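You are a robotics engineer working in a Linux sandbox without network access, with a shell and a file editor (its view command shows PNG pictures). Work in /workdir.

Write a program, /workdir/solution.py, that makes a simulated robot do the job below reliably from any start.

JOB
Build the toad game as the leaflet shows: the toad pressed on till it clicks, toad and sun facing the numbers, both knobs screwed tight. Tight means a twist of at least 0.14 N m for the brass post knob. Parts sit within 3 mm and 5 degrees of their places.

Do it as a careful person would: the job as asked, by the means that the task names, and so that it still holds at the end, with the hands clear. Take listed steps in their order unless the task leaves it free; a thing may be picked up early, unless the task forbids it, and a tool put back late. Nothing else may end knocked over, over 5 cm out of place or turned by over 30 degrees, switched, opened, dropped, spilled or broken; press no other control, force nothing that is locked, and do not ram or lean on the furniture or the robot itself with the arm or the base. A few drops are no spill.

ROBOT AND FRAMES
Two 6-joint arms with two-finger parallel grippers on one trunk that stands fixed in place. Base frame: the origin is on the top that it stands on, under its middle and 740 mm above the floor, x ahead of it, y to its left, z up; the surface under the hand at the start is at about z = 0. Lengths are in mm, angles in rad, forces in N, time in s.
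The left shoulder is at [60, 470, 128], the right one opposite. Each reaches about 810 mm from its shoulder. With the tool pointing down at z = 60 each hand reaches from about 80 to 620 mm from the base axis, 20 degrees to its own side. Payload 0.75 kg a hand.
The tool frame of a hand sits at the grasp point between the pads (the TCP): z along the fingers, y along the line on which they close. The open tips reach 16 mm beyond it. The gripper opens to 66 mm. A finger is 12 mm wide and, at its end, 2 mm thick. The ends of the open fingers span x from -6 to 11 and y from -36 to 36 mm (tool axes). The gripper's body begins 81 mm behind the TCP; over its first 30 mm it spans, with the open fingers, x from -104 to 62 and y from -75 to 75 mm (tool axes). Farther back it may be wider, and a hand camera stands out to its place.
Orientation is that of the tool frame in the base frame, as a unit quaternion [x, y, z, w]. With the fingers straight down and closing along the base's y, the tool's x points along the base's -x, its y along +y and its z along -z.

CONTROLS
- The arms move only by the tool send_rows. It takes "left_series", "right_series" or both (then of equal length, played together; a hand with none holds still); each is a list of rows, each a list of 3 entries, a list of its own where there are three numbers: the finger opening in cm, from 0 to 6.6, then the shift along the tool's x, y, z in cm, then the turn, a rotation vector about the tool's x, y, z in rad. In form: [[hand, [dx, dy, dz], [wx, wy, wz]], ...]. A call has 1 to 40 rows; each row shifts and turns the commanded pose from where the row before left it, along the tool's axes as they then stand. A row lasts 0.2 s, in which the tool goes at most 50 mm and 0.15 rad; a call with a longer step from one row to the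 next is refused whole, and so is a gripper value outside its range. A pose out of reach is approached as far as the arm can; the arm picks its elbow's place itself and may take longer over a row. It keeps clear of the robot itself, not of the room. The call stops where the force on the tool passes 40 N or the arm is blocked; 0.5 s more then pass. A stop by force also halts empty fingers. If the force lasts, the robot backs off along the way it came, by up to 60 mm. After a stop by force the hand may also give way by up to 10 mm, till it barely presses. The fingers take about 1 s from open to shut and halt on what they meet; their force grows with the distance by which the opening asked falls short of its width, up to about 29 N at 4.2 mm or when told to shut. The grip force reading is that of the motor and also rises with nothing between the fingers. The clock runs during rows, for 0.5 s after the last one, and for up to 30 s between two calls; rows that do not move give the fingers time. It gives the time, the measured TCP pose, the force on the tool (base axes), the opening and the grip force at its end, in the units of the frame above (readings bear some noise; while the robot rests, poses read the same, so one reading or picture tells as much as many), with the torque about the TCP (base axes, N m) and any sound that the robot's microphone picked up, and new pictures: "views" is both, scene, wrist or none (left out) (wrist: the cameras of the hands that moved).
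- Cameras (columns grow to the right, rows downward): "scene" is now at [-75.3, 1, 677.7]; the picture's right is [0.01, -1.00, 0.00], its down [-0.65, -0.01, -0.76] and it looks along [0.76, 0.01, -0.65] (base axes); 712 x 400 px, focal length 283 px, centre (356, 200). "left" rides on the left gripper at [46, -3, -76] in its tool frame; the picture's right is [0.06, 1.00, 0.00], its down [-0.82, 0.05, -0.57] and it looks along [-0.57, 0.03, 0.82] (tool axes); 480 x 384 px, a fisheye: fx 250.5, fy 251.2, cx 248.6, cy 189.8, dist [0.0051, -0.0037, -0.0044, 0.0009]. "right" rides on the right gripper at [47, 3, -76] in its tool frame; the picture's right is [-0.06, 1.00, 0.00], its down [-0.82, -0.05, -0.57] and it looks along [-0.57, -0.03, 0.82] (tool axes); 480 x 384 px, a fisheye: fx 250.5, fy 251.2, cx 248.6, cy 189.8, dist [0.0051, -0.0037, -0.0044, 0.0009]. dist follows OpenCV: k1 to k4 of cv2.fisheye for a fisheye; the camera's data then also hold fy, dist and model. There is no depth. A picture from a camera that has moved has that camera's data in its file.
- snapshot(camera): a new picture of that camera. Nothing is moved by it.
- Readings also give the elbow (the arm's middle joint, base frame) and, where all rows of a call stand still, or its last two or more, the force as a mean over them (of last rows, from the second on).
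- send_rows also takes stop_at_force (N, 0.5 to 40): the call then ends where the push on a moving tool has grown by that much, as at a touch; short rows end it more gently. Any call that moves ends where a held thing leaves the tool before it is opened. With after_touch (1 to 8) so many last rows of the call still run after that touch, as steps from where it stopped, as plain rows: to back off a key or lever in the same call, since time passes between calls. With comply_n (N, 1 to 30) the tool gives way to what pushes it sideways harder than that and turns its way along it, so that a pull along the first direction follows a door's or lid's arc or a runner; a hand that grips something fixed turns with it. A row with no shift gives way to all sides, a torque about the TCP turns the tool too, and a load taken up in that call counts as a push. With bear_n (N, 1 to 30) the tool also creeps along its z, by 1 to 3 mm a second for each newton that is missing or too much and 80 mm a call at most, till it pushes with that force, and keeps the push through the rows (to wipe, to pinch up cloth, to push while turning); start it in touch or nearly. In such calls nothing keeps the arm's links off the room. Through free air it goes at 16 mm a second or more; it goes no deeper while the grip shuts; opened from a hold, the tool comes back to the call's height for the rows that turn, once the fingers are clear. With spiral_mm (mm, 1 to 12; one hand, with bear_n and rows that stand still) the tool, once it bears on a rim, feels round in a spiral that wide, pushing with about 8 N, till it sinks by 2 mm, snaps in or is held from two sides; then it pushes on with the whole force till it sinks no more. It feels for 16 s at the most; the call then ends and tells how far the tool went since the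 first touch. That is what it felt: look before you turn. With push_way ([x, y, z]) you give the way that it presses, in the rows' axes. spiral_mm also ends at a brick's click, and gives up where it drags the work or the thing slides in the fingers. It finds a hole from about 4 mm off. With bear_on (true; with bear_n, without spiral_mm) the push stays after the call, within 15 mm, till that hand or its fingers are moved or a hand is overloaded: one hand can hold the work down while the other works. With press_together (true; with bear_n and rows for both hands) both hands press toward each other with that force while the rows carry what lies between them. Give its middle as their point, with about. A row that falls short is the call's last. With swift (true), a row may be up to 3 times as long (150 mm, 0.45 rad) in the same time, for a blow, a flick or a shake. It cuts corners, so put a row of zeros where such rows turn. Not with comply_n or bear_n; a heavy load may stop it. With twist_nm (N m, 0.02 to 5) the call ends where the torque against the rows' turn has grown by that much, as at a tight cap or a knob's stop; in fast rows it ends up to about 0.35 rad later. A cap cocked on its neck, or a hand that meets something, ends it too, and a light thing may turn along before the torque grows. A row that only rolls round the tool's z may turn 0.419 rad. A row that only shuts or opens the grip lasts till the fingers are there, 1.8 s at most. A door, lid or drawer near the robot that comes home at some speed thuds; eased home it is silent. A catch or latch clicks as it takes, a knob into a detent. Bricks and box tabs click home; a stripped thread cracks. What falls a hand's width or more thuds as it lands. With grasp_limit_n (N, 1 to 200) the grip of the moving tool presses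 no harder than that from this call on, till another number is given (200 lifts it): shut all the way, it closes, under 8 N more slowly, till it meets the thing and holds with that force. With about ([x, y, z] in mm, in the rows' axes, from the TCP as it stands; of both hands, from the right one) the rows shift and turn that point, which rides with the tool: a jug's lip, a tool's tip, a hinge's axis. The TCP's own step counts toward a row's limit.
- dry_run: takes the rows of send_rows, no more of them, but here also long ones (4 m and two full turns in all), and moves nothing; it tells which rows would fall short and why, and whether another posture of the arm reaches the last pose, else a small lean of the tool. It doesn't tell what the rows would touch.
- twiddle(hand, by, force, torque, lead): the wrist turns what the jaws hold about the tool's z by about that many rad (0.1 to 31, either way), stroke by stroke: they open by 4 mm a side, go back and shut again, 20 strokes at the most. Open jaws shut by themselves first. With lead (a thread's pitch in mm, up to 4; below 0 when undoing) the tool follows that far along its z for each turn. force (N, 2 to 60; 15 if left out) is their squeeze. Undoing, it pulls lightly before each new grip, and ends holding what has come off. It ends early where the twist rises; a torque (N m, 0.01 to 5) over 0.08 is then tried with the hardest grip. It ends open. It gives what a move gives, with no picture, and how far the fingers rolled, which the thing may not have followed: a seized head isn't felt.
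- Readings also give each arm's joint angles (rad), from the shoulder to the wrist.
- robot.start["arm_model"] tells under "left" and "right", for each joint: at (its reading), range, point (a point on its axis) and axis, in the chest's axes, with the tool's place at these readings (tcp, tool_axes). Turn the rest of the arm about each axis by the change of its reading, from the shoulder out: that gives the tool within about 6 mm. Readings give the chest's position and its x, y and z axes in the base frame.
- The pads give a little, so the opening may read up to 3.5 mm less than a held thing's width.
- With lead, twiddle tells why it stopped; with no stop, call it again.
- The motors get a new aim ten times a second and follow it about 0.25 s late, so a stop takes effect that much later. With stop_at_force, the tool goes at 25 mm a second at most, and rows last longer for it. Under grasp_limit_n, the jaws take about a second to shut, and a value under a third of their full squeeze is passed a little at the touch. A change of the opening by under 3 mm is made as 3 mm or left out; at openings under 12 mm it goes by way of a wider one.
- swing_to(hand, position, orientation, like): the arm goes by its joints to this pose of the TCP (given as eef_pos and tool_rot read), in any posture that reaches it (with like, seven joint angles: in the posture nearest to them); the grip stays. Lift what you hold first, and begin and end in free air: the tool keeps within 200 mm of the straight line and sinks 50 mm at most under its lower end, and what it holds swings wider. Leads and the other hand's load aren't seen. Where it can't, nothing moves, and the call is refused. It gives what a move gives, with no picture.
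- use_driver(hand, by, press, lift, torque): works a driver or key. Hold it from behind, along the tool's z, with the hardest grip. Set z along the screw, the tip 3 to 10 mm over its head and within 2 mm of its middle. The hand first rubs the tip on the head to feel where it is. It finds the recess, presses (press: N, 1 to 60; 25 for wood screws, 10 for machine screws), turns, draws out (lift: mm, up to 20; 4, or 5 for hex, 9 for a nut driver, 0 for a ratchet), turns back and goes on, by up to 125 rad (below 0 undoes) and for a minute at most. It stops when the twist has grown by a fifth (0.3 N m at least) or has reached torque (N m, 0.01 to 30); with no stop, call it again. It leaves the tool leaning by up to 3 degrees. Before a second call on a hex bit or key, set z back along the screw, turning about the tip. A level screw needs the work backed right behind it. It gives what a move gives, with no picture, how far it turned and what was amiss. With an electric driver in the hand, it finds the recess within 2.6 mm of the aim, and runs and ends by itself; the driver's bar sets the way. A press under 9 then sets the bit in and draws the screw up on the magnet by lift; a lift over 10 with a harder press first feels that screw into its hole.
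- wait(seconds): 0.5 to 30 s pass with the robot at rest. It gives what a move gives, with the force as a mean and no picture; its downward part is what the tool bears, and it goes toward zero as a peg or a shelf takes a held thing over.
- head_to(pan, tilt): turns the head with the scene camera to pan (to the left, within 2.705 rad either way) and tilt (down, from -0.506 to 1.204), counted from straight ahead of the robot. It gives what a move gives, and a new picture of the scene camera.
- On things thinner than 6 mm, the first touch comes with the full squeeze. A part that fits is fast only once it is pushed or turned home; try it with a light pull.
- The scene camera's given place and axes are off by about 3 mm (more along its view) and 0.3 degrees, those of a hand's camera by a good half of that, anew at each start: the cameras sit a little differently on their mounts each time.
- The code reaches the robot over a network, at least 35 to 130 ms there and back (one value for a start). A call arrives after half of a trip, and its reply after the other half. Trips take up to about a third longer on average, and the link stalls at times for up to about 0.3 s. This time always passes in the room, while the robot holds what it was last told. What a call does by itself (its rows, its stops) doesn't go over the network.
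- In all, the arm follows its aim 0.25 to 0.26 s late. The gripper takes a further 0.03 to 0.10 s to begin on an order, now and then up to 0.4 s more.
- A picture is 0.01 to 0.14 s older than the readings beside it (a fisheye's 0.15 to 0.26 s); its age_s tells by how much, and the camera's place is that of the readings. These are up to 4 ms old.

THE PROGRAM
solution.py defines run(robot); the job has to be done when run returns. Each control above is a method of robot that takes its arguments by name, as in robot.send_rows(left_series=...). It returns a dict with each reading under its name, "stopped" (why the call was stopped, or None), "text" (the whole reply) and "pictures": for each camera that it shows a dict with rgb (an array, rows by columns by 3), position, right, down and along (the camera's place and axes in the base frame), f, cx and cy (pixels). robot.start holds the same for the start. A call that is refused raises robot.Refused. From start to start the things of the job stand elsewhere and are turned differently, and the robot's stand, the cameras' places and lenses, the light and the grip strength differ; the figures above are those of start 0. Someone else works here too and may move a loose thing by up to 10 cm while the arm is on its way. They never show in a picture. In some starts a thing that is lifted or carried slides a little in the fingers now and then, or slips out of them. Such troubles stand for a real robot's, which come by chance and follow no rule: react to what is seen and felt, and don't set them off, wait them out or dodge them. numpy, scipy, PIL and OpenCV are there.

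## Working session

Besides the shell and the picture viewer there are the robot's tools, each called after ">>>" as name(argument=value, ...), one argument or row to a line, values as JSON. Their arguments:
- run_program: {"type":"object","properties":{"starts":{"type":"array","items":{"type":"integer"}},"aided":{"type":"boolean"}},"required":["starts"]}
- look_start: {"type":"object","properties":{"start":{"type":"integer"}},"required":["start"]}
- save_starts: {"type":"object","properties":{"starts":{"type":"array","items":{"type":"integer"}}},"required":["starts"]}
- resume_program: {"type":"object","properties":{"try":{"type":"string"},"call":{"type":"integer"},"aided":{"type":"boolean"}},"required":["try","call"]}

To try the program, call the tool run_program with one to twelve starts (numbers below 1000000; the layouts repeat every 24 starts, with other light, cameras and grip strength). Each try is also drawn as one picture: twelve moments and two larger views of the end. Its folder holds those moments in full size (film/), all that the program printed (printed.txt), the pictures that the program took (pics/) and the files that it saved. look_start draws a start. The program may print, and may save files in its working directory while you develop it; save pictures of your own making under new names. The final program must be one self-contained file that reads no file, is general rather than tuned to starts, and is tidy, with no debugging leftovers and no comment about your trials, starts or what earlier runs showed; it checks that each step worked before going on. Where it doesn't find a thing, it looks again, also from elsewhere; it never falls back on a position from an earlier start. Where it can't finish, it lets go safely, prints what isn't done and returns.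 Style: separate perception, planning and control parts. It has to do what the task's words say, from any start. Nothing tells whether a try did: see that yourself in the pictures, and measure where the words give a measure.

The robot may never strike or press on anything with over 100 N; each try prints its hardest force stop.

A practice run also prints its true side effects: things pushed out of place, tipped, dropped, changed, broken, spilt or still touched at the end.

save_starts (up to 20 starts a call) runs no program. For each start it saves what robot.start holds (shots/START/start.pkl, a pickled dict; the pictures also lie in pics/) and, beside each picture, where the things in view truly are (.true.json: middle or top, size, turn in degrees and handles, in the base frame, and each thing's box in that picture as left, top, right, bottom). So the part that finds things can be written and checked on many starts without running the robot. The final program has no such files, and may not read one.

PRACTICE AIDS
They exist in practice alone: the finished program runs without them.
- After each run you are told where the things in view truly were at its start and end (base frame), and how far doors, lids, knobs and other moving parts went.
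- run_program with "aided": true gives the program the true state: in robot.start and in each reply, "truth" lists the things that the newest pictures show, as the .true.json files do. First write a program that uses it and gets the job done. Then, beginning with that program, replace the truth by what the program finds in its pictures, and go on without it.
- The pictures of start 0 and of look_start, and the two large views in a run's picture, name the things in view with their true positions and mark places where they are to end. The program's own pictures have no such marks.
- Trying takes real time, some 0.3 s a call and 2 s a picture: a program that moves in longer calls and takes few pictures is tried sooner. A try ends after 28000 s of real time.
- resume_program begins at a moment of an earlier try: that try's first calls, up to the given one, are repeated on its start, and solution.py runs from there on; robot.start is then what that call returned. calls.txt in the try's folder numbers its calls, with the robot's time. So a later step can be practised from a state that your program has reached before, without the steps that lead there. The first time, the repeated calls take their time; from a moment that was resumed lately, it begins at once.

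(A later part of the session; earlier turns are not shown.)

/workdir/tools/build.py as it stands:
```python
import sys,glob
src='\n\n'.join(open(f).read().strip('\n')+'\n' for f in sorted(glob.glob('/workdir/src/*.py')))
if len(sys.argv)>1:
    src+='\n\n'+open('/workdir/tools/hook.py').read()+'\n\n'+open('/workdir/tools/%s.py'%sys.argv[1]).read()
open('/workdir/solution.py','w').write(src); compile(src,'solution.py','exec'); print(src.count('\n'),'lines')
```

```bash
cd /workdir && cat src/b_models.py && cat src/c_vision.py
```

```text
# =============================================================================
# MODELS: each thing stands on z = 0 of its own frame; the game's front is -y
# =============================================================================
SIGNS = (1, -1)
HALF_TURN = turn(EZ, math.pi)
FLOOR_Z, LEDGE_Z, WALL_Z, POST_Z, STUD_Z = 10.0, 58.0, 66.0, 106.0, 117.0
TRAY_Z, RIM_Z, DECK_REST_Z, WHEEL_HUB_Z = 5.0, 12.0, 23.0, 10.8
POSTS = [np.array([122.0 * a, 98.0 * b]) for a in SIGNS for b in SIGNS]
RACKS = {"sun board": (122,), "side board": (76, 30), "divider": (-16, -62)}


def cabinet_shape():
    def wood(xs, ys, zs, side=1):
        return box(np.multiply(xs, side), ys, zs, "wood")

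    solids = [wood((-100, 100), (-78, 78), (0, FLOOR_Z)), wood((-134, 134), (86.2, 110), (0, WALL_Z)),
              wood((-110.2, 110.2), (78, 86.2), (0, LEDGE_Z)), wood((-110.2, 110.2), (-110, -78), (0, 30)),
              wood((-110.2, 110.2), (-110, -86.2), (LEDGE_Z, WALL_Z))]
    upper = (WALL_Z, POST_Z)
    for side in SIGNS:
        solids += [wood(*ranges, side) for ranges in (
            ((110.2, 134), (-110, 86.2), (0, WALL_Z)), ((100, 110.2), (-86.2, 78), (0, LEDGE_Z)),
            ((110.2, 118.5), (86.2, 95.6), upper), ((125.5, 134), (86.2, 94), upper),
            ((117, 134), (94, 110), upper), ((110.2, 117), (102.6, 110), upper),
            ((110.2, 118.5), (-94, -86.2), upper), ((125.5, 134), (-94, -86.2), upper), ((110.2, 134), (-110, -94), upper))]
        for rib in ((26, 30.6), (39.6, 44)):
            solids += [wood(rib, (68.4, 78), (FLOOR_Z, 50), side), wood(rib, (-78, -68.4), (FLOOR_Z, 30), side)]
        solids.append(lathe([(2.8, POST_Z), (2.8, STUD_Z - 1.5), (1.8, STUD_Z - 0.5)], "brass", shift(124.6 * side, 101), sides=12))
    return Shape(solids, 2.5)


def deck_shape():
    peg = [(a * half, 30 + b * half, z) for a in SIGNS for b in SIGNS for half, z in ((7, 8), (7, 18.2), (5.7, 19.8))]
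    solids = [box((-109, 109), (-85, 85), (0, 8), "green"), Solid(peg, "brass")]
    for side in SIGNS:
        solids += [lathe([(2.9, 8), (2.9, 15.8), (1.9, 17)], "brass", shift(x * side, -45), sides=12) for x in (44, 96)]
        xs = (21.5 * side, 25.5 * side)
        solids.append(box(xs, (-54, -36), (8, 23.2), "brass"))
        prong = ((3.1, 23.2), (9, 23.2), (9, 33.8), (5.9, 33.8), (3.1, 28.5))
        solids += [Solid([(x, y * half - 45, z) for x in xs for y, z in prong], "brass") for half in SIGNS]
    holes = [(70 * a, 45 * b, 15.8, 0, 8) for a in SIGNS for b in SIGNS] + [(0, -45, 17.7, 0, 8)]
    return Shape(solids, 2.0, holes)


def board_shape(length, heights, colour, dome=None, prints=(), faces=(-3, 3)):
    """A board as it shows, which is a little less than its size, for its edges are rounded."""
    solids, height = [box((-length / 2, length / 2), faces, heights, colour), *prints], heights[1]
    for angles in np.linspace(0, math.pi / 2, 13)[np.add.outer((0, 4, 8), range(5))] if dome else ():
        outline = [(side * dome[0] * math.cos(a), height + dome[1] * math.sin(a)) for a in angles for side in SIGNS]
        solids.append(prism(outline, faces, colour))
    return Shape(solids, 2.0, symmetries=() if prints else [HALF_TURN])


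def toad_shape():
    def lump(radii, centre, pitch_deg=0, colour="brass"):
        return ellipsoid(radii, colour, shift(*centre) @ turn(EX, pitch_deg * DEG))

    solids = [lathe([(22.6, 0), (22.6, 15.7)], "brass", sides=32), lump((17.4, 21.6, 13.6), (0, 3.1, 28.9), -34),
              lump((15.6, 12.7, 5.8), (0, -15, 47.2), -29), lump((14.4, 9.1, 4.8), (0, -19.8, 33.9), 19),
              lump((12, 8.9, 4.9), (0, -17, 41.4), colour="dark")]
    for side in SIGNS:
        solids += [lump((5.9, 12.2, 6.4), (16.9 * side, 7, 19.9)), lump((4.5, 4.5, 10.4), (11.7 * side, -12.8, 22)),
                   lump((4.3, 3.9, 4.2), (9.7 * side, -10.7, 52.2))]
    return Shape(solids, 2.0)


def wheel_shape():
    hub = shift(z=WHEEL_HUB_Z)
    solids = [lathe([(2.2, -31), (2.2, 31)], "chrome", hub @ turn(EY, math.pi / 2), sides=12)]
    solids += [box((-18.9, 18.9), (-13.9, 13.9), (-1.4, 1.4), "yellow", place=hub @ turn(EX, side * math.pi / 4)) for side in SIGNS]
    rolls = combos(hub, turns(EX, 90), inv(hub), turns(EZ, 180))
    return Shape(solids, 1.5, symmetries=rolls[1:], marks=[(24 * side, 0, WHEEL_HUB_Z) for side in SIGNS])


def bridge_shape():
    solids = [lathe([(7.35, 0), (7.35, 12.8)], "chrome", shift(26 * side), sides=16) for side in SIGNS]
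    angles = np.linspace(0, math.pi, 17)
    for a, b in zip(angles, angles[1:]):
        outline = [((27.6 + k) * math.cos(t), 12.1 + (22.9 + k) * math.sin(t)) for t in (a, b) for k in (-1.6, 1.6)]
        solids.append(prism(outline, (-5.9, 5.9), "chrome"))
    return Shape(solids, 1.5, symmetries=[HALF_TURN])


def knob_shape():
    dome = [(12.6 * math.cos(a), 12.1 + 6.6 * math.sin(a)) for a in np.linspace(0, 1.35, 5)]
    solids = [lathe([(12.9, 2.5), (12.9, 12.1)], "brass"), lathe(dome, "brass"), lathe([(9.4, 0), (9.4, 2.5)], "brass")]
    return Shape(solids, 1.5, symmetries=turns(EZ, 15)[1:], marks=[(0, 0, 0), (0, 0, 9)])


def tray_shape(extras):
    def outline(inset):
        return [(a * 116 + (14 - inset) * math.cos(t), b * 136 + (14 - inset) * math.sin(t))
                for k, (a, b) in enumerate(((1, 1), (-1, 1), (-1, -1), (1, -1))) for t in (k + np.linspace(0, 1, 3)) * math.pi / 2]

    outer, inner = outline(0), outline(3)
    solids = [Solid([(x, y, z) for x, y in inner for z in (0, TRAY_Z)], "grey", edges=False)]
    for k in range(len(outer)):
        solids.append(Solid([(*rim[j], z) for rim in (outer, inner) for j in (k - 1, k) for z in (0, RIM_Z)], "grey"))
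    return Shape(solids + extras, 4.0)


def leaflet_shape():
    panel = shift(0, -92, 2) @ turn(EX, -29.6 * DEG)
    solids = [box((-210, 210), (-96, 96), (0, 1.5), "paper"), box((-210, 210), (-1, 1), (0, 302), "paper", place=panel)]
    for side in SIGNS:
        strut = [(126 * side + t, y, z) for t in SIGNS for y, z in ((-88, 1.5), (84, 1.5), (28, 208))]
        solids.append(Solid(apply(inv(panel), strut), "paper", panel))
    return Shape(solids, 6.0)


def finger_solids(opening):
    """Both fingers in the tool frame."""
    def inner(z):
        return 0.089 * (16 - z)

    ends = ((-1.6, 16, 1.85), (8.3, 16, 1.85), (22.8, -56, 26.5), (-26, -56, 16))
    blade = [(x, inner(z) + t, z) for x, z, thickness in ends for t in (0, thickness)]
    lobe = [(17.5 + x, inner(z - 51) + t, z - 51) for x, z in ring(9.3, 12) for t in (0, 18)]
    root = [(x, y, z) for x in (-19, 18) for z in (-80, -58) for y in (inner(z), 25)]
    return [Solid(np.add(corners, (0, opening / 2, 0)) * (1, side, 1), "dark", edges=corners is blade)
            for corners in (blade, lobe, root) for side in SIGNS]


@functools.cache
def hand_shape(opening):
    body = [((-22, 28), (-72, 72), (-112, -80)), ((-30, 24), (-30, 30), (-225, -112)), ((-104, -30), (-23, 23), (-148, -104))]
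    return Shape(finger_solids(opening) + [box(*ranges, "dark", edges=False) for ranges in body], 3.0)


SUN = lathe([(18.5, 3.1), (18.5, 3.15)], "yellow", shift(z=57.5) @ turn(EX, math.pi / 2))
LUGS = [box((54 * a, 66 * a), (y + 3.6 * b, y + 9.6 * b), (TRAY_Z, 19), "pale")
        for ys in RACKS.values() for y in ys for a in SIGNS for b in SIGNS]
BARS = [box((30 * side, 40 * side), (-25, 125), (TRAY_Z, DECK_REST_Z), "pale") for side in SIGNS]
SHAPES = {
    "cabinet": cabinet_shape(), "deck": deck_shape(), "toad": toad_shape(), "wheel": wheel_shape(),
    "bridge": bridge_shape(), "knob": knob_shape(), "leaflet": leaflet_shape(),
    "divider": board_shape(153.6, (0.6, 46), "pale"), "side board": board_shape(185, (1.5, 39.2), "red", (50, 14)),
    "sun board": board_shape(232, (0.7, 39.6), "cream", (72, 66), [SUN], (-3.1, 3.1)),
    "board tray": tray_shape(LUGS), "deck tray": tray_shape(BARS),
}
SHAPES["full board tray"] = tray_shape([Solid(solid.corners, solid.colour, shift(0, y, TRAY_Z)) for kind, ys in RACKS.items()
                                        for y in ys for solid in SHAPES[kind].solids if solid is not SUN])

# The leaflet's steps in their order: the part, what it goes on, its places there, and the heights over them at which it may catch.
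Step = collections.namedtuple("Step", "kind base places lips")
STEPS = [
    Step("divider", "cabinet", [flat(35 * side, 0, math.pi / 2, FLOOR_Z) for side in SIGNS], (48, 40, 20)),
    Step("deck", "cabinet", [shift(z=LEDGE_Z)], (48, 8)),
    Step("toad", "deck", [shift(0, 30, 8)], (12,)),
    Step("wheel", "deck", [shift(0, -45, 14.8)], (19,)),
    Step("bridge", "deck", [shift(70 * side, -45, 8) for side in SIGNS], (9,)),
    Step("sun board", "cabinet", [shift(0, 99.1, WALL_Z)], (40,)),
    Step("side board", "cabinet", [flat(122 * side, 0, math.pi / 2, WALL_Z) for side in SIGNS], (40,)),
    Step("knob", "cabinet", [shift(124.6 * side, 101, POST_Z) for side in SIGNS], (12,)),
]

# The room round the head's post, out of which the robot would steer an arm by itself.
TRUNK_SHAPE = Shape([box((-150, 90), (-250, 250), (0, 900), "dark", edges=False)], 200)
UPPER_ARM_SHAPE = Shape([box((-24, 24), (-24, 24), (0, 300), "dark", edges=False), box((-30, 90), (-42, 42), (265, 335), "dark", edges=False)], 30)
FOREARM_SHAPE = Shape([box((-half, half), (-half, half), zs, "dark", edges=False) for half, zs in ((38, (0, 80)), (24, (80, 190)), (38, (190, 330)))], 30)
OPEN, PAD = 66.0, np.array([3.0, 0.0, 8.0])
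UPPER_ARM, FOREARM, HAND = (60.0, 0.0, 300.0), 300.0, 199.7
JOINT_AXES = (EZ, EY, EY, EZ, EY, EZ)
JOINT_LOW = np.array([-2.9, -1.7, 0.6, -2.9, 0.2, -2.92])
JOINT_HIGH = np.array([2.9, 1.15, 2.95, 2.9, 2.1, 2.92])
JOINT_WEIGHT = np.array([550.0, 500.0, 400.0, 200.0, 220.0, 110.0])


class Linkage:
    """The kinematics of one arm; all methods take stacks of joint vectors or poses too."""

    def __init__(self, shoulder):
        self.shoulder = np.asarray(shoulder, float)
        mirror = -np.sign(shoulder[1])
        self.signs = np.array([mirror, 1, 1, mirror, 1, mirror])
        self.lengths = [pose(position=p) for p in (shoulder, 0 * EZ, UPPER_ARM, FOREARM * EZ, 0 * EZ, 0 * EZ)]

    def frames(self, q):
        T, frames = np.eye(4), []
        for k, axis in enumerate(JOINT_AXES):
            T = T @ self.lengths[k] @ turn(axis, self.signs[k] * q[..., k])
            frames.append(T)
        return frames + [T @ shift(z=HAND)]

    def tool(self, q):
        return self.frames(q)[-1]

    @staticmethod
    def outreach(q):
        """How far the wrist stands out from the shoulder's upright axis."""
        return UPPER_ARM[0] * np.cos(q[..., 1]) + UPPER_ARM[2] * np.sin(q[..., 1]) + FOREARM * np.sin(q[..., 1] + q[..., 2])

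    def joints(self, T, limited=True):
        """The elbow-up joint angles for tool poses; nan where there are none."""
        R = T[..., :3, :3]
        wrist = T[..., :3, 3] - HAND * R[..., 2] - self.shoulder
        upper, knee = norm(UPPER_ARM), math.atan2(UPPER_ARM[0], UPPER_ARM[2])
        cosine = (np.sum(wrist ** 2, axis=-1) - upper ** 2 - FOREARM ** 2) / (2 * upper * FOREARM)
        bend = np.arccos(np.clip(cosine, -1, 1))
        heading = np.arctan2(wrist[..., 1], wrist[..., 0])
        lean = (np.arctan2(np.hypot(wrist[..., 0], wrist[..., 1]), wrist[..., 2])
                - np.arctan2(FOREARM * np.sin(bend), upper + FOREARM * np.cos(bend)))
        M = (turn(EY, -lean - bend) @ turn(EZ, -heading))[..., :3, :3] @ R
        q = self.signs * np.stack([heading, lean - knee, bend + knee, np.arctan2(M[..., 1, 2], M[..., 0, 2]),
                                   np.arccos(np.clip(M[..., 2, 2], -1, 1)), np.arctan2(M[..., 2, 1], -M[..., 2, 0])], axis=-1)
        if limited:
            q[np.any((q < JOINT_LOW) | (q > JOINT_HIGH), axis=-1)] = np.nan
        return q
# =============================================================================
# PERCEPTION: pictures, and models fitted to their edges and colours
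# =============================================================================
# Ranges of log(red / green), log(blue / green) and log(green), each taken relative to the table top.
COLOURS = {
    "wood": ((0.11, 0.62), (-0.6, 0.15), (-4.0, -0.25)), "pale": ((0.06, 0.5), (-0.6, -0.04), (-2.0, 0.4)),
    "red": ((0.5, 2.5), (-0.6, 0.35), (-4.0, 0.0)), "green": ((-1.2, -0.25), (-0.5, 0.15), (-3.0, 0.3)),
    "brass": ((-0.1, 0.45), (-3.0, -0.33), (-2.5, 0.5)), "yellow": ((-0.1, 0.3), (-3.0, -0.38), (-1.6, 0.5)),
    "cream": ((-0.06, 0.12), (-0.25, 0.06), (-1.1, 0.5)), "grey": ((-0.2, 0.0), (0.07, 0.32), (-1.2, 0.2)),
    "chrome": ((-0.25, 0.13), (-0.17, 0.4), (-2.2, 1.5)),
}


class Picture:
    """One picture with its lens; points are given in the camera's frame (right, down, along)."""

    def __init__(self, data):
        self.rgb = np.asarray(data["rgb"])
        self.height, self.width = self.rgb.shape[:2]
        self.focal = np.array([data["f"], data.get("fy", data["f"])], float)
        self.middle = np.array([data["cx"], data["cy"]], float) - 0.5
        self.lens = np.asarray(data["dist"], float) if data.get("model") == "fisheye" else None
        axes = Rotation.from_matrix(np.c_[data["right"], data["down"], data["along"]]).as_matrix()
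        self.reported = pose(axes, data["position"])
        tone = np.sqrt(self.rgb.astype(np.float32) / 255 + 0.02)
        self.tone = cv2.GaussianBlur(tone, (0, 0), 0.6)
        self.white = np.array([190.0, 172.0, 140.0])
        self._maps = {}

    def colour_map(self, colour):
        """How well each pixel fits a colour, from 0 to 1."""
        if colour not in self._maps:
            red, green, blue = np.log((cv2.GaussianBlur(self.rgb.astype(np.float32), (0, 0), 0.7) + 2) / self.white).T
            fits = [np.clip(0.5 + np.minimum(value - low, high - value) / fade, 0, 1)
                    for value, (low, high), fade in zip((red - green, blue - green, green), COLOURS[colour], (0.08, 0.1, 0.3))]
            fits += [self.standing_out().T] if colour == "chrome" else []
            self._maps[colour] = np.ascontiguousarray(np.prod(fits, axis=0).T, np.float32)
        return self._maps[colour]

    def standing_out(self):
        """How far each pixel differs from the ground round it, from 0 to 1."""
        tone = np.minimum(250 * self.tone, 255).astype(np.uint8)
        differences = [250 * self.tone - 0.5 - cv2.medianBlur(tone, size) for size in (31, 71)]
        contrast = np.max([np.abs(d).mean(2) + 2 * np.abs(d[..., 0] - d[..., 2]) for d in differences], axis=0)
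        return cv2.GaussianBlur(np.clip((contrast - 8) / 14, 0, 1), (0, 0), 0.8)

    def edge_maps(self, blur):
        """For eight directions, by how much each pixel is more of an edge than its surroundings."""
        if blur not in self._maps:
            smooth = cv2.GaussianBlur(self.tone, (0, 0), 0.6)
            gx, gy = (cv2.Sobel(smooth, cv2.CV_32F, dx, 1 - dx, scale=1 / 8) for dx in (1, 0))
            xx, xy, yy = (gx * gx).mean(2), (gx * gy).mean(2), (gy * gy).mean(2)
            angle, strength = 0.5 * np.arctan2(2 * xy, xx - yy), (xx + yy) / (xx + yy + 0.015 ** 2)
< truncated lines 262-337 >
..., list(chain)

    @property
    def T(self):
        return chain_pose(self.chain)


class View:
    """A picture, the links to its camera, the items that may show in it, where it is blind, and its loose links."""

    def __init__(self, picture, chain, items=(), blind=None, free=()):
        self.picture, self.chain, self.items, self.free = picture, list(chain), list(items), dict(free)
        self.blind = np.zeros((picture.height, picture.width), np.uint8) if blind is None else blind

    @property
    def T(self):
        return chain_pose(self.chain)

    def pixels(self, points):
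        return self.picture.project(apply(inv(self.T), points))

    def first_hits(self, rays, items):
        """For rays from the camera (base axes), how many of their lengths away the nearest of some items lies."""
        eye, nearest = self.T[:3, 3], np.full(len(rays), np.inf)
        for item in items:
            back = inv(item.T)
            nearest = np.minimum(nearest, item.shape.hit(apply(back, eye), rays @ back[:3, :3].T))
        return nearest

    def in_sight(self, points):
        """Which points of the base frame the picture shows."""
        local = apply(inv(self.T), points)
        pixels = self.picture.project(local)
        shown = self.picture.contains(pixels) & (local[:, 2] > 5) & (lookup(self.blind, pixels) == 0)
        rays = points[shown] - self.T[:3, 3]
        shown[shown] = self.first_hits(rays, self.items) > 1 - 0.6 / np.linalg.norm(rays, axis=1)
        return shown

    def shows_well(self, points):
        """Which points of the ground a small thing would be seen on, whole and from near enough."""
        near = np.linalg.norm(points - self.T[:3, 3], axis=1) < 1.5 * self.picture.focal[0]
        return near & self.in_sight(points + 4 * EZ) & self.in_sight(points + 30 * EZ)

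    def share_shown(self, item):
        """The share of an item that neither lies out of the picture nor behind something else."""
        bare = View(self.picture, self.chain, self.others(item), self.blind)
        return bare.in_sight(apply(item.T, item.shape.centre + 0.85 * (item.shape.point[::5] - item.shape.centre))).mean()

    def depth_map(self, items, step=3):
        """How far each pixel sees among some items; 0 where the picture is blind."""
        grid = self.picture.grid(step)
        depth = self.first_hits(self.picture.rays(grid.reshape(-1, 2)) @ self.T[:3, :3].T, items).reshape(grid.shape[:2])
        depth = np.where(self.picture.contains(grid), depth, 0).repeat(step, 0).repeat(step, 1)
        return np.where(self.blind, 0, depth[:self.picture.height, :self.picture.width])

    def others(self, item):
        return [other for other in self.items if other.chain[-1] is not item.chain[-1]]

    def room_for(self, item):
        """How far each pixel sees without an item; 0 where it shows another thing of the same shape."""
        others = self.others(item)
        twins = self.depth_map([other for other in others if other.shape is item.shape])
        return np.where(ndimage.minimum_filter(np.where(twins > 0, twins, np.inf), 5) < np.inf, 0, self.depth_map(others))

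    def unexplained(self, item):
        """1 for each pixel, but 0 near the edges of things other than an item."""
        mask = np.ones(self.blind.shape, np.uint8)
        for other in self.others(item):
            index, shape = self.edges(other)[0], other.shape
            points = shape.point[index] + np.linspace(-0.4, 0.4, 5)[:, None, None] * shape.direction[index] * shape.length[index, None]
            pixels = self.pixels(apply(other.T, points.reshape(-1, 3)))
            column, row = np.round(pixels[self.picture.contains(pixels)]).astype(int).T
            mask[row, column] = 0
        return cv2.erode(mask, np.ones((3, 3), np.uint8))

    def edges(self, item):
        """The item's visible edge points: their index and the number of pixels that each stands for."""
        shape = item.shape
        to_camera = inv(self.T) @ item.T
        sight = unit(inv(to_camera)[:3, 3] - shape.point)
        a, b = np.sum(sight * shape.normal_a, axis=1), np.sum(sight * shape.normal_b, axis=1)
        index = np.flatnonzero(np.where(shape.soft, a * b < 0, (a > 0) | (b > 0)))
        index = index[self.in_sight(apply(item.T, shape.point[index] + 0.1 * (shape.normal_a[index] + shape.normal_b[index])))]
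        ends = [self.picture.project(apply(to_camera, shape.point[index] + k * shape.direction[index])) for k in (0, 1)]
        return index, np.linalg.norm(ends[1] - ends[0], axis=1) * shape.length[index]

    def colour_share(self, item):
        """How well the item's visible skin has its colours, and how many pixels it covers."""
        shape, T = item.shape, item.T
        stride = len(shape.skin) // 600 + 1
        skin, normal, colours = shape.skin[::stride], shape.skin_normal[::stride], shape.skin_colour[::stride]
        sight = apply(inv(T), self.T[:3, 3]) - skin
        facing = np.sum(unit(sight) * normal, axis=1)
        shown = (facing > 0.15) & np.isin(colours, list(COLOURS))
        shown[shown] = self.in_sight(apply(T, skin[shown] + 0.3 * normal[shown]))
        area = stride * facing * (2 * shape.spacing * self.picture.focal[0]) ** 2 / np.sum(sight ** 2, axis=1)
        pixels = self.pixels(apply(T, skin))
        good = sum(area[mine] @ lookup(self.picture.colour_map(colour), pixels[mine])
                   for colour in set(colours[shown]) for mine in [shown & (colours == colour)])
        return good / max(area[shown].sum(), 1e-9), area[shown].sum()

    def bore_shows(self, knob):
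        """1 if a knob's bore is turned to the camera and shows dark, -1 if it fails to show, and 0 if it is hidden."""
        if unit(apply(inv(knob.T), self.T[:3, 3]))[2] > -0.45 or not self.in_sight(apply(knob.T, [-EZ]))[0]:
            return 0
        middles = np.array(list(itertools.product(span(-3, 3, 1.5), repeat=2)))
        rings = np.pad(middles[:, None, None] + [ring(1.5, 8), ring(6.5, 8)], ((0, 0), (0, 0), (0, 0), (0, 1)))
        light = lookup(self.picture.tone, self.pixels(apply(knob.T, rings)))[..., 0]
        return 1 if np.min(np.median(light[:, 0], axis=1) / np.percentile(light[:, 1], 25, axis=1)) < 0.72 else -1


class EdgeMatch:
    """The edges of a picture that lie near the edge points of one item."""
    CANDIDATES = 4

    def __init__(self, view, item):
        self.view, self.item = view, item
        self.index, self.extent = view.edges(item)
        self.points = item.shape.point[self.index]

    def seek(self, reach):
        view = self.view
        to_camera = inv(view.T) @ self.item.T
        self.origin = view.picture.project(apply(to_camera, self.points))
        tangent = unit(view.picture.project(apply(to_camera, self.points + self.item.shape.direction[self.index])) - self.origin)
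        self.normal = np.c_[-tangent[:, 1], tangent[:, 0]]
        offsets = np.arange(-reach - 1.5, reach + 1.6, 0.5)
        line = self.origin[:, None] + offsets[:, None] * self.normal[:, None]
        profile = sum(lookup(view.picture.tone, line + k * tangent[:, None]) for k in (-1.5, 0, 1.5)) / 3
        slope = np.sqrt(np.mean((profile[:, 2:] - profile[:, :-2]) ** 2, axis=2))
        before, here, after = slope[:, :-2], slope[:, 1:-1], slope[:, 2:]
        strength = np.where((here > before) & (here >= after), here, 0)
        place = offsets[2:-2] + 0.25 * (before - after) / np.minimum(before - 2 * here + after, -1e-9)
        best = np.argsort(-strength, axis=1)[:, :self.CANDIDATES]
        strength = np.take_along_axis(strength, best, 1)
        self.offset = np.where(strength > 0, np.take_along_axis(place, best, 1), 0)
        self.trust = strength ** 2 / (strength ** 2 + 0.012 ** 2) * np.sqrt(np.minimum(strength / 0.05, 1))

    def residuals(self, spread):
        """For each point: the way to the edge in pixels, how much it counts, and the point in the camera's frame."""
        local = apply(inv(self.view.T) @ self.item.T, self.points)
        misses = self.offset - np.sum((self.view.picture.project(local) - self.origin) * self.normal, axis=1)[:, None]
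        shares = self.trust * np.exp(-0.5 * (misses / spread) ** 2)
        total = shares.sum(1)
        return (shares * misses).sum(1) / (total + 1e-9), total / (total + 0.15), local

    def borne_out(self):
        """The length in pixels of the item's edges that the picture bears out."""
        return float(self.residuals(0.7)[1] @ self.extent) / 0.87


def link_slopes(chain, sign, world, pull, columns, jacobian):
    """Adds how the residuals change with each free link of a chain."""
    T = np.eye(4)
    for link in chain:
        T = T @ link.T
        if link in columns:
            rows = np.c_[pull @ T[:3, :3], np.cross(world - T[:3, 3], pull) @ T[:3, :3]]
            jacobian[:, columns[link]:columns[link] + 6] += sign * rows


COARSE_FIT, FINE_FIT = (4.0, 2.8, 1.8, 1.1, 0.7), (2.0, 1.1, 0.7)


def fit(sightings, free, spreads=FINE_FIT):
    """Moves the free links so that the items' edges meet those in the pictures.

    Sightings pair a view with an item; `free` tells for each link how far it may stray from its home,
    in mm and in degrees about its own axes. The spreads are the pixel tolerances of the rounds.
    """
    columns = {link: 6 * k for k, link in enumerate(free)}
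    stiffness = np.concatenate([np.r_[np.broadcast_to(mm, 3), np.broadcast_to(deg, 3) * DEG] for mm, deg in free.values()]) ** -2.0
    for k, spread in enumerate(spreads):
        if k == 0 or spread == 1.1:
            matches = [EdgeMatch(view, item) for view, item in sightings]
        for match in matches:
            match.seek(math.ceil(2.5 * spread))
        for _ in range(3):
            hessian = np.diag(stiffness)
            push = stiffness * np.concatenate([step_between(link.T, link.home) for link in free])
            for match in matches:
                if not len(match.points):
                    continue
                miss, share, local = match.residuals(spread)
                camera = match.view.T
                pull = np.einsum("ni,nij->nj", match.normal, match.view.picture.slopes(local)) @ camera[:3, :3].T
                jacobian = np.zeros((len(miss), len(push)))
                link_slopes(match.item.chain, 1, apply(camera, local), pull, columns, jacobian)
                link_slopes(match.view.chain, -1, apply(camera, local), pull, columns, jacobian)
                weighted = jacobian.T * (share * match.extent / (10 * spread ** 2))
                hessian += weighted @ jacobian
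                push += weighted @ miss
            covariance = np.linalg.inv(hessian)
            step = covariance @ push
            for link, column in columns.items():
                link.T = link.T @ step_pose(step[column:column + 6])
                link.covariance = covariance[column:column + 6, column:column + 6]
    return matches


def support(matches):
    """The share of the visible edges that the pictures bear out; little that is visible counts for little."""
    return sum(match.borne_out() for match in matches) / (sum(match.extent.sum() for match in matches) + 12)


def pose_scores(picture, depth, fresh, shape, poses, count, blur):
    """For poses of a shape in the camera's frame: the sums of its edge and colour fits, and of their weights."""
    def seen(points):
        local = apply(poses, points).astype(np.float32)
        pixels = picture.project(local)
        column = np.clip(pixels[..., 0] + 0.5, 0, picture.width - 1).astype(int)
        row = np.clip(pixels[..., 1] + 0.5, 0, picture.height - 1).astype(int)
        return local, pixels, row, column, (local[..., 2] > 5) & (np.linalg.norm(local, axis=-1) < depth[row, column] + 5)

    def facing(points, normals):
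        return eyes @ normals.T - np.sum(points * normals, axis=1)

    eyes, random, sums = inv(poses)[:, :3, 3], np.random.default_rng(0), np.zeros((4, len(poses)))
    odds = shape.length * np.where(shape.soft, 0.5, 1)
    k = random.choice(len(odds), count * (4 if shape.soft.mean() > 0.5 else 1), p=odds / odds.sum())
    local, pixels, row, column, shown = seen(shape.point[k])
    a, b = facing(shape.point[k], shape.normal_a[k]), facing(shape.point[k], shape.normal_b[k])
    weight = shown * np.where(shape.soft[k], 2.0 * (a * b < 0), (a > 0) | (b > 0))
    along = picture.project(local + shape.direction[k] @ np.swapaxes(poses[:, :3, :3], 1, 2)) - pixels
    layer = np.round(np.arctan2(along[..., 1], along[..., 0]) * 8 / math.pi + 4).astype(int) % 8
    sums[0], sums[1] = np.sum(weight * fresh[row, column] * picture.edge_maps(blur)[layer, row, column], axis=1), weight.sum(1)
    for colour in set(shape.skin_colour) & set(COLOURS):
        mine = np.flatnonzero(shape.skin_colour == colour)
        k = random.choice(mine, math.ceil(count * len(mine) / len(shape.skin)))
        _, _, row, column, shown = seen(shape.skin[k])
        weight = shown * np.maximum(facing(shape.skin[k], shape.skin_normal[k]), 0) / np.linalg.norm(eyes, axis=1)[:, None]
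        sums[2] += np.sum(weight * picture.colour_map(colour)[row, column], axis=1)
        sums[3] += weight.sum(1)
    return sums


def ranks_within(groups):
    """For each entry, how many earlier ones belong to the same group."""
    order, ranks = np.argsort(groups, kind="stable"), np.zeros(len(groups), int)
    ranks[order] = np.arange(len(groups)) - np.searchsorted(groups[order], groups[order])
    return ranks


def best_poses(views, item, poses, keep, blur=1.6, cell=1e4):
    """Those of many poses of an item that suit the views best: no two of them alike, and few from one cell of the table."""
    def spread(poses, order, each):
        cells = np.floor(apply(poses, [shape.centre])[order, 0, :2] / cell + 0.5) @ (1000, 1)
        return order[np.argsort(ranks_within(cells) // each, kind="stable")]

    shape = item.shape
    masks = [(view.room_for(item), view.unexplained(item) if shape.radius < 50 else view.blind == 0) for view in views]
    for count, survivors in ((24, len(poses) // 12 + 300), (90, 300), (400, 300)):
        sums = np.hstack([sum(pose_scores(view.picture, *mask, shape, inv(view.T) @ poses[k:k + 1500], count, blur)
                              for view, mask in zip(views, masks)) for k in range(0, len(poses), 1500)])
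        scores = sums[0] / (sums[1] + 0.15 * count) + 0.8 * sums[2] / (sums[3] + 0.04 * count)
        poses = poses[spread(poses, np.argsort(-scores), survivors // 20)[:survivors]]
    chosen, corners = [], np.array(list(itertools.product(*zip(shape.low, shape.high))))
    while len(poses) and len(chosen) < 6 * keep:
        chosen.append(poses[0])
        apart = np.min([np.linalg.norm(apply(poses, corners) - apply(poses[0] @ S, corners), axis=-1).max(1) for S in shape.symmetries], axis=0)
        poses = poses[apart > 5 + 0.08 * shape.radius]
    return [chosen[k] for k in spread(np.array(chosen), np.arange(len(chosen)), 2)[:keep]]
```

```bash
cd /workdir && python3 tools/build.py; grep -n "true deck\|true toad" runs/067_start315/log.txt | head -5; wc -l runs/067_start315/log.txt; sed -n 1,5p runs/067_start315/log.txt | cut -c1-250; cat tools/hook.py | head -120
```

```text
3003 lines
12:[44 130 180]   true deck [470.0, -345.0, 40.0] 90.0 0 [23.0, 57.0] believed (472.8 -347.0 23.0 | 0.0 0.0 90.1) [ 473. -347.   40.]
13:[44 130 180]   true deck tray [520.0, -345.0, 12.0] 90.0 0 [0.0, 23.0] believed (520.5 -349.5 0.0 | 0.0 -0.0 90.2) [ 521. -349.   12.]
21:[44 130 180]   true toad [619.0, -263.0, 34.0] 90.0 0 [5.0, 62.0] believed (618.5 -264.2 5.0 | 0.0 0.0 88.7) [ 622. -264.   33.]
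204:[374 764 1066]   true deck [428.0, -48.0, 75.0] 89.0 0 [58.0, 92.0] believed (429.7 -48.9 58.0 | -0.0 -0.0 89.9) [430. -49.  75.]
310:[569 1187 1680]   true toad [397.0, -46.0, 103.0] 92.0 0 [74.0, 131.0] believed (392.7 -49.9 66.1 | -0.5 0.1 92.6) [395. -50.  94.]
616 runs/067_start315/log.txt
[0 0 0] ===== g ()
[0 0 0] CHECKPOINT
[4 2 11] slow swing 3.9
[22 56 64] slow swing 2.4
[41 118 133] search toad True (618.5 -264.2 5.0 | 0.0 0.0 88.7) [0.78 0.84]
# ---- development hooks
import builtins,pickle,time,sys,io,os,glob,json,traceback
np.set_printoptions(suppress=True,precision=2,linewidth=200)
G=globals(); DEV=dict(robot=None,calls=0,t=0.0,t0=time.time(),n=0,truth={},log=None)
def log(*a):
    if DEV['log'] is None: DEV['log']=open('log.txt','a') if DEV['robot'] is not None else sys.stdout
    builtins.print('[%d %.0f %.0f]'%(DEV['calls'],DEV['t'],time.time()-DEV['t0']),*a,file=DEV['log'],flush=True)
class Pk(pickle.Pickler):
    def persistent_id(s,o):
        if isinstance(o,type) and G.get(o.__name__) is o and o.__module__==Scene.__module__: return ('g',o.__name__)
        if isinstance(o,Shape):
            for k,v in SHAPES.items():
                if v is o: return ('s',k)
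            if o is TRUNK_SHAPE: return ('g','TRUNK_SHAPE')
            if o is UPPER_ARM_SHAPE: return ('g','UPPER_ARM_SHAPE')
            if o is FOREARM_SHAPE: return ('g','FOREARM_SHAPE')
            if len(o.solids)==9: return ('h',int(round(2*np.abs(o.solids[0].corners[:,1]).min())))
        if isinstance(o,Proxy): return ('r',)
class Upk(pickle.Unpickler):
    def persistent_load(s,p):
        return G[p[1]] if p[0]=='g' else SHAPES[p[1]] if p[0]=='s' else hand_shape(p[1]) if p[0]=='h' else DEV['robot']
def _pic_get(s): d=dict(s.__dict__); d['_maps']={}; d.pop('tone'); return d
def _pic_set(s,d): s.__dict__.update(d); s.tone=cv2.GaussianBlur(np.sqrt(s.rgb.astype(np.float32)/255+0.02),(0,0),0.6)
Picture.__getstate__=_pic_get; Picture.__setstate__=_pic_set
def _view_get(s): d=dict(s.__dict__); d['blind']=(np.packbits(s.blind>0),s.blind.shape); return d
def _view_set(s,d): s.__dict__.update(d); s.blind=np.unpackbits(d['blind'][0])[:np.prod(d['blind'][1])].reshape(d['blind'][1])
View.__getstate__=_view_get; View.__setstate__=_view_set
def _arm_get(s): d=dict(s.__dict__); d['_blinds']={}; return d
Arm.__getstate__=_arm_get
def dump(name,o):
    with open(name+'.pkl','wb') as f: Pk(f).dump(o)
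def load(name):
    with open(name if name.endswith('.pkl') else name+'.pkl','rb') as f: return Upk(f).load()
KN={'toad game cabinet':'cabinet','cream sun board':'sun board','red side board':'side board','pale divider':'divider','green deck':'deck','yellow paddle wheel':'wheel','chrome bridge':'bridge','brass toad':'toad','brass post knob':'knob','toad game leaflet':'leaflet'}
class Proxy:
    def __init__(s,r): s._r=r; s.start=r.start; s.Refused=r.Refused; DEV['robot']=s; s.last=r.start
    def __getattr__(s,name):
        f=getattr(s._r,name)
        def call(**k):
            DEV['calls']+=1
            try: r=f(**k)
            except s.Refused as e: log('REFUSED',name,str(e)[:200]); raise
            s.last=r
            if name=='swing_to' and r['t']-DEV['t']>1.6: log('slow swing %.1f'%(r['t']-DEV['t']))
            if 't' in r: DEV['t']=r['t']
            if r.get('truth'): DEV['truth']=r['truth']
            if r.get('stopped') or name in('twiddle',) or any(w in r.get('text','').lower() for w in('heard',)): log('REPLY',name,r.get('stopped'),'|',[l for l in r['text'].split('\n') if not l.startswith(('left_','right_','chest','head','t:'))])
            return r
        return call
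def draw(view,s=2,gamma=0.75,roi=None,items=None,col=(0,255,255),blind=False):
    im=(255*(view.picture.rgb[:,:,::-1]/255.)**gamma).astype(np.uint8)
    if blind: im[view.blind>0,2]+=40
    im=cv2.resize(im,None,fx=s,fy=s,interpolation=cv2.INTER_CUBIC)
    for it in items if items is not None else [i for i in view.items if isinstance(i,Thing)]:
        idx,_=view.edges(it); u=np.round((view.pixels(apply(it.T,it.shape.point[idx]))+0.5)*s-0.5).astype(int)
        u=u[(u[:,0]>=0)&(u[:,1]>=0)&(u[:,0]<im.shape[1]-1)&(u[:,1]<im.shape[0]-1)]
        for dx in range(1+(s>3)):
            for dy in range(1+(s>3)): im[u[:,1]+dy,u[:,0]+dx]=col
    if roi is not None:
        x,y,w,h=[int(v) for v in roi]; o=np.zeros((h*s,w*s,3),np.uint8); x=max(x,0);y=max(y,0); c=im[y*s:(y+h)*s,x*s:(x+w)*s]; o[:c.shape[0],:c.shape[1]]=c; im=o
    return im
def montage(ims,cols,f='/workdir/view/a.png',labels=None):
    h=max(i.shape[0] for i in ims); w=max(i.shape[1] for i in ims); rows=(len(ims)+cols-1)//cols
    M=np.zeros((rows*h,cols*w,3),np.uint8)
    for k,i in enumerate(ims):
        M[k//cols*h:k//cols*h+i.shape[0],k%cols*w:k%cols*w+i.shape[1]]=i
        if labels: cv2.putText(M,str(labels[k]),(k%cols*w+4,k//cols*h+14),cv2.FONT_HERSHEY_SIMPLEX,0.5,(0,255,0),1)
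    cv2.imwrite(f,M)
def P(T): return '(%.1f %.1f %.1f | %.1f %.1f %.1f)'%(*T[:3,3],*Rotation.from_matrix(T[:3,:3]).as_euler('xyz',degrees=True))
def S(step): return '(%.2f %.2f %.2f | %.2f %.2f %.2f)'%(*step[:3],*(step[3:]/DEG))
def wrap_method(cls,name,after=None,before=None):
    f=cls.__dict__[name]; static=isinstance(f,staticmethod); f=f.__func__ if static else f
    def g(*a,**k):
        if before: before(*a,**k)
        r=f(*a,**k)
        if after: after(r,*a,**k)
        return r
    setattr(cls,name,staticmethod(g) if static else g)
def true_of(thing):
    c=[t for t in DEV['truth'].get('things',[]) if KN.get(t['name'],'tray') in thing.kind] if isinstance(DEV['truth'],dict) else [t for t in DEV['truth'] if KN.get(t['name'],'tray') in thing.kind]
    return min(c,key=lambda t:norm(np.subtract(t['centre'],thing.middle))) if c else None
def resume(robot,path):
    robot=Proxy(robot); J=load('/workdir/runs/'+path); DEV['calls']=int(path.split('/c')[-1]); DEV['t']=robot.start['t']
    if not isinstance(J,Job):
        J.station.__dict__.setdefault('sounds',''); J=Job(J.station,J.planner); J.parts=J.scene.all(*[s.kind for s in STEPS]); J.site=J.scene.one('cabinet').T
    DEV['J']=J
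    for t in J.scene.things+J.parts:
        t.__dict__.setdefault('failed_grasps',[])
        if t.held: t.carrier.__dict__.setdefault('troubles',0)
    J.planner.__dict__.setdefault('random',np.random.default_rng(0))
    for a in J.station.arms:
        if 'bias' not in a.__dict__: a.__dict__.pop('lags',0); a.bias=np.zeros(6)
        a.__dict__.setdefault('tare',np.eye(4)); a.note(robot.start)
    return J
def fresh(robot):
    st=Station(Proxy(robot),Scene()); DEV['J']=Job(st,Planner(st.scene,st.arms)); return DEV['J']
def truth():
    t=DEV['truth']; return t.get('things',[]) if isinstance(t,dict) else t
def TR(*kinds):
    for th in DEV['J'].scene.all(*kinds):
        t=true_of(th)
        if t: log('  true',th.kind,t['centre'],t['yaw'],t['tilt'],t['foot_top_z'],'believed',P(th.T),np.round(th.middle))
def mark(J): dump('c%d'%DEV['calls'],J); log('CHECKPOINT')
PICS=[]
def shot(v,label='',thing=None,size=None):
    im=draw(v,2,items=[i for i in v.items if isinstance(i,Thing) and i.kind!='leaflet']); cv2.putText(im,'%d %s'%(DEV['calls'],label),(4,16),0,0.55,(0,255,0),1); cv2.imwrite('v%03d.png'%DEV['calls'],im)
DEPTH={'divider':48,'deck':48,'toad':12,'wheel':10,'bridge':9,'sun board':40,'side board':40,'knob':12.5}

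def MS(spot,th):
    d=spot.misses(th); return 'x %.1f..%.1f y %.1f..%.1f z %.1f..%.1f'%tuple(np.c_[d.min(0),d.max(0)].ravel())
def G2(g): return 'pad%s lean%.0f w%.0f'%(np.round(apply(g.pose,PAD)).astype(int),math.degrees(math.acos(np.clip(-g.pose[2,2],-1,1))),g.width)
CUR={}
def verbose():
    G['print']=lambda *a:(log('PRINT',*a),sys.stdout.write('[%d] '%DEV['calls']+' '.join(map(str,a))+'\n'))
    wrap_method(Router,'route',lambda r,s,*a:log('ROUTE',s.thing.kind,r.hold.arm.side,r.way,'%.1f'%r.cost,G2(r.hold.grasp),P(r.target),r.taker and G2(r.taker.grasp)))
    wrap_method(Fitter,'insert',before=lambda s,th,spot,lips:CUR.update(spot=spot),after=lambda r,s,th,spot,lips:log('INSERTED',th.kind,MS(spot,th)))
    wrap_method(Fitter,'watch',before=lambda s,th,*a:CUR.update(pre=MS(CUR['spot'],th)),after=lambda r,s,th,*a:log('watch',CUR['pre'],'|',MS(CUR['spot'],th),np.round(s.scene.evidence(r[-2:],th),2)))
    wrap_method(Fitter,'observe',lambda r,s,th,spot,*a,**k:log('observed',len(r),MS(spot,th),S(step_between(shift(*PAD),th.carrier.link.T)),spot.base and np.round(s.scene.evidence(r,spot.base),2)))
    wrap_method(Fitter,'lower',lambda r,s,th,T,*a,**k:log('lowered',S(step_between(T,th.carrier.arm.T)),th.carrier.arm.force))
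    wrap_method(Fitter,'check_sight',lambda r,s,th,views:(log('sight',th.kind,r,np.round(s.scene.evidence(views,th),2),P(th.T),MS(CUR['spot'],th) if CUR.get('seat') else ''),r or TR(th.kind)))
```

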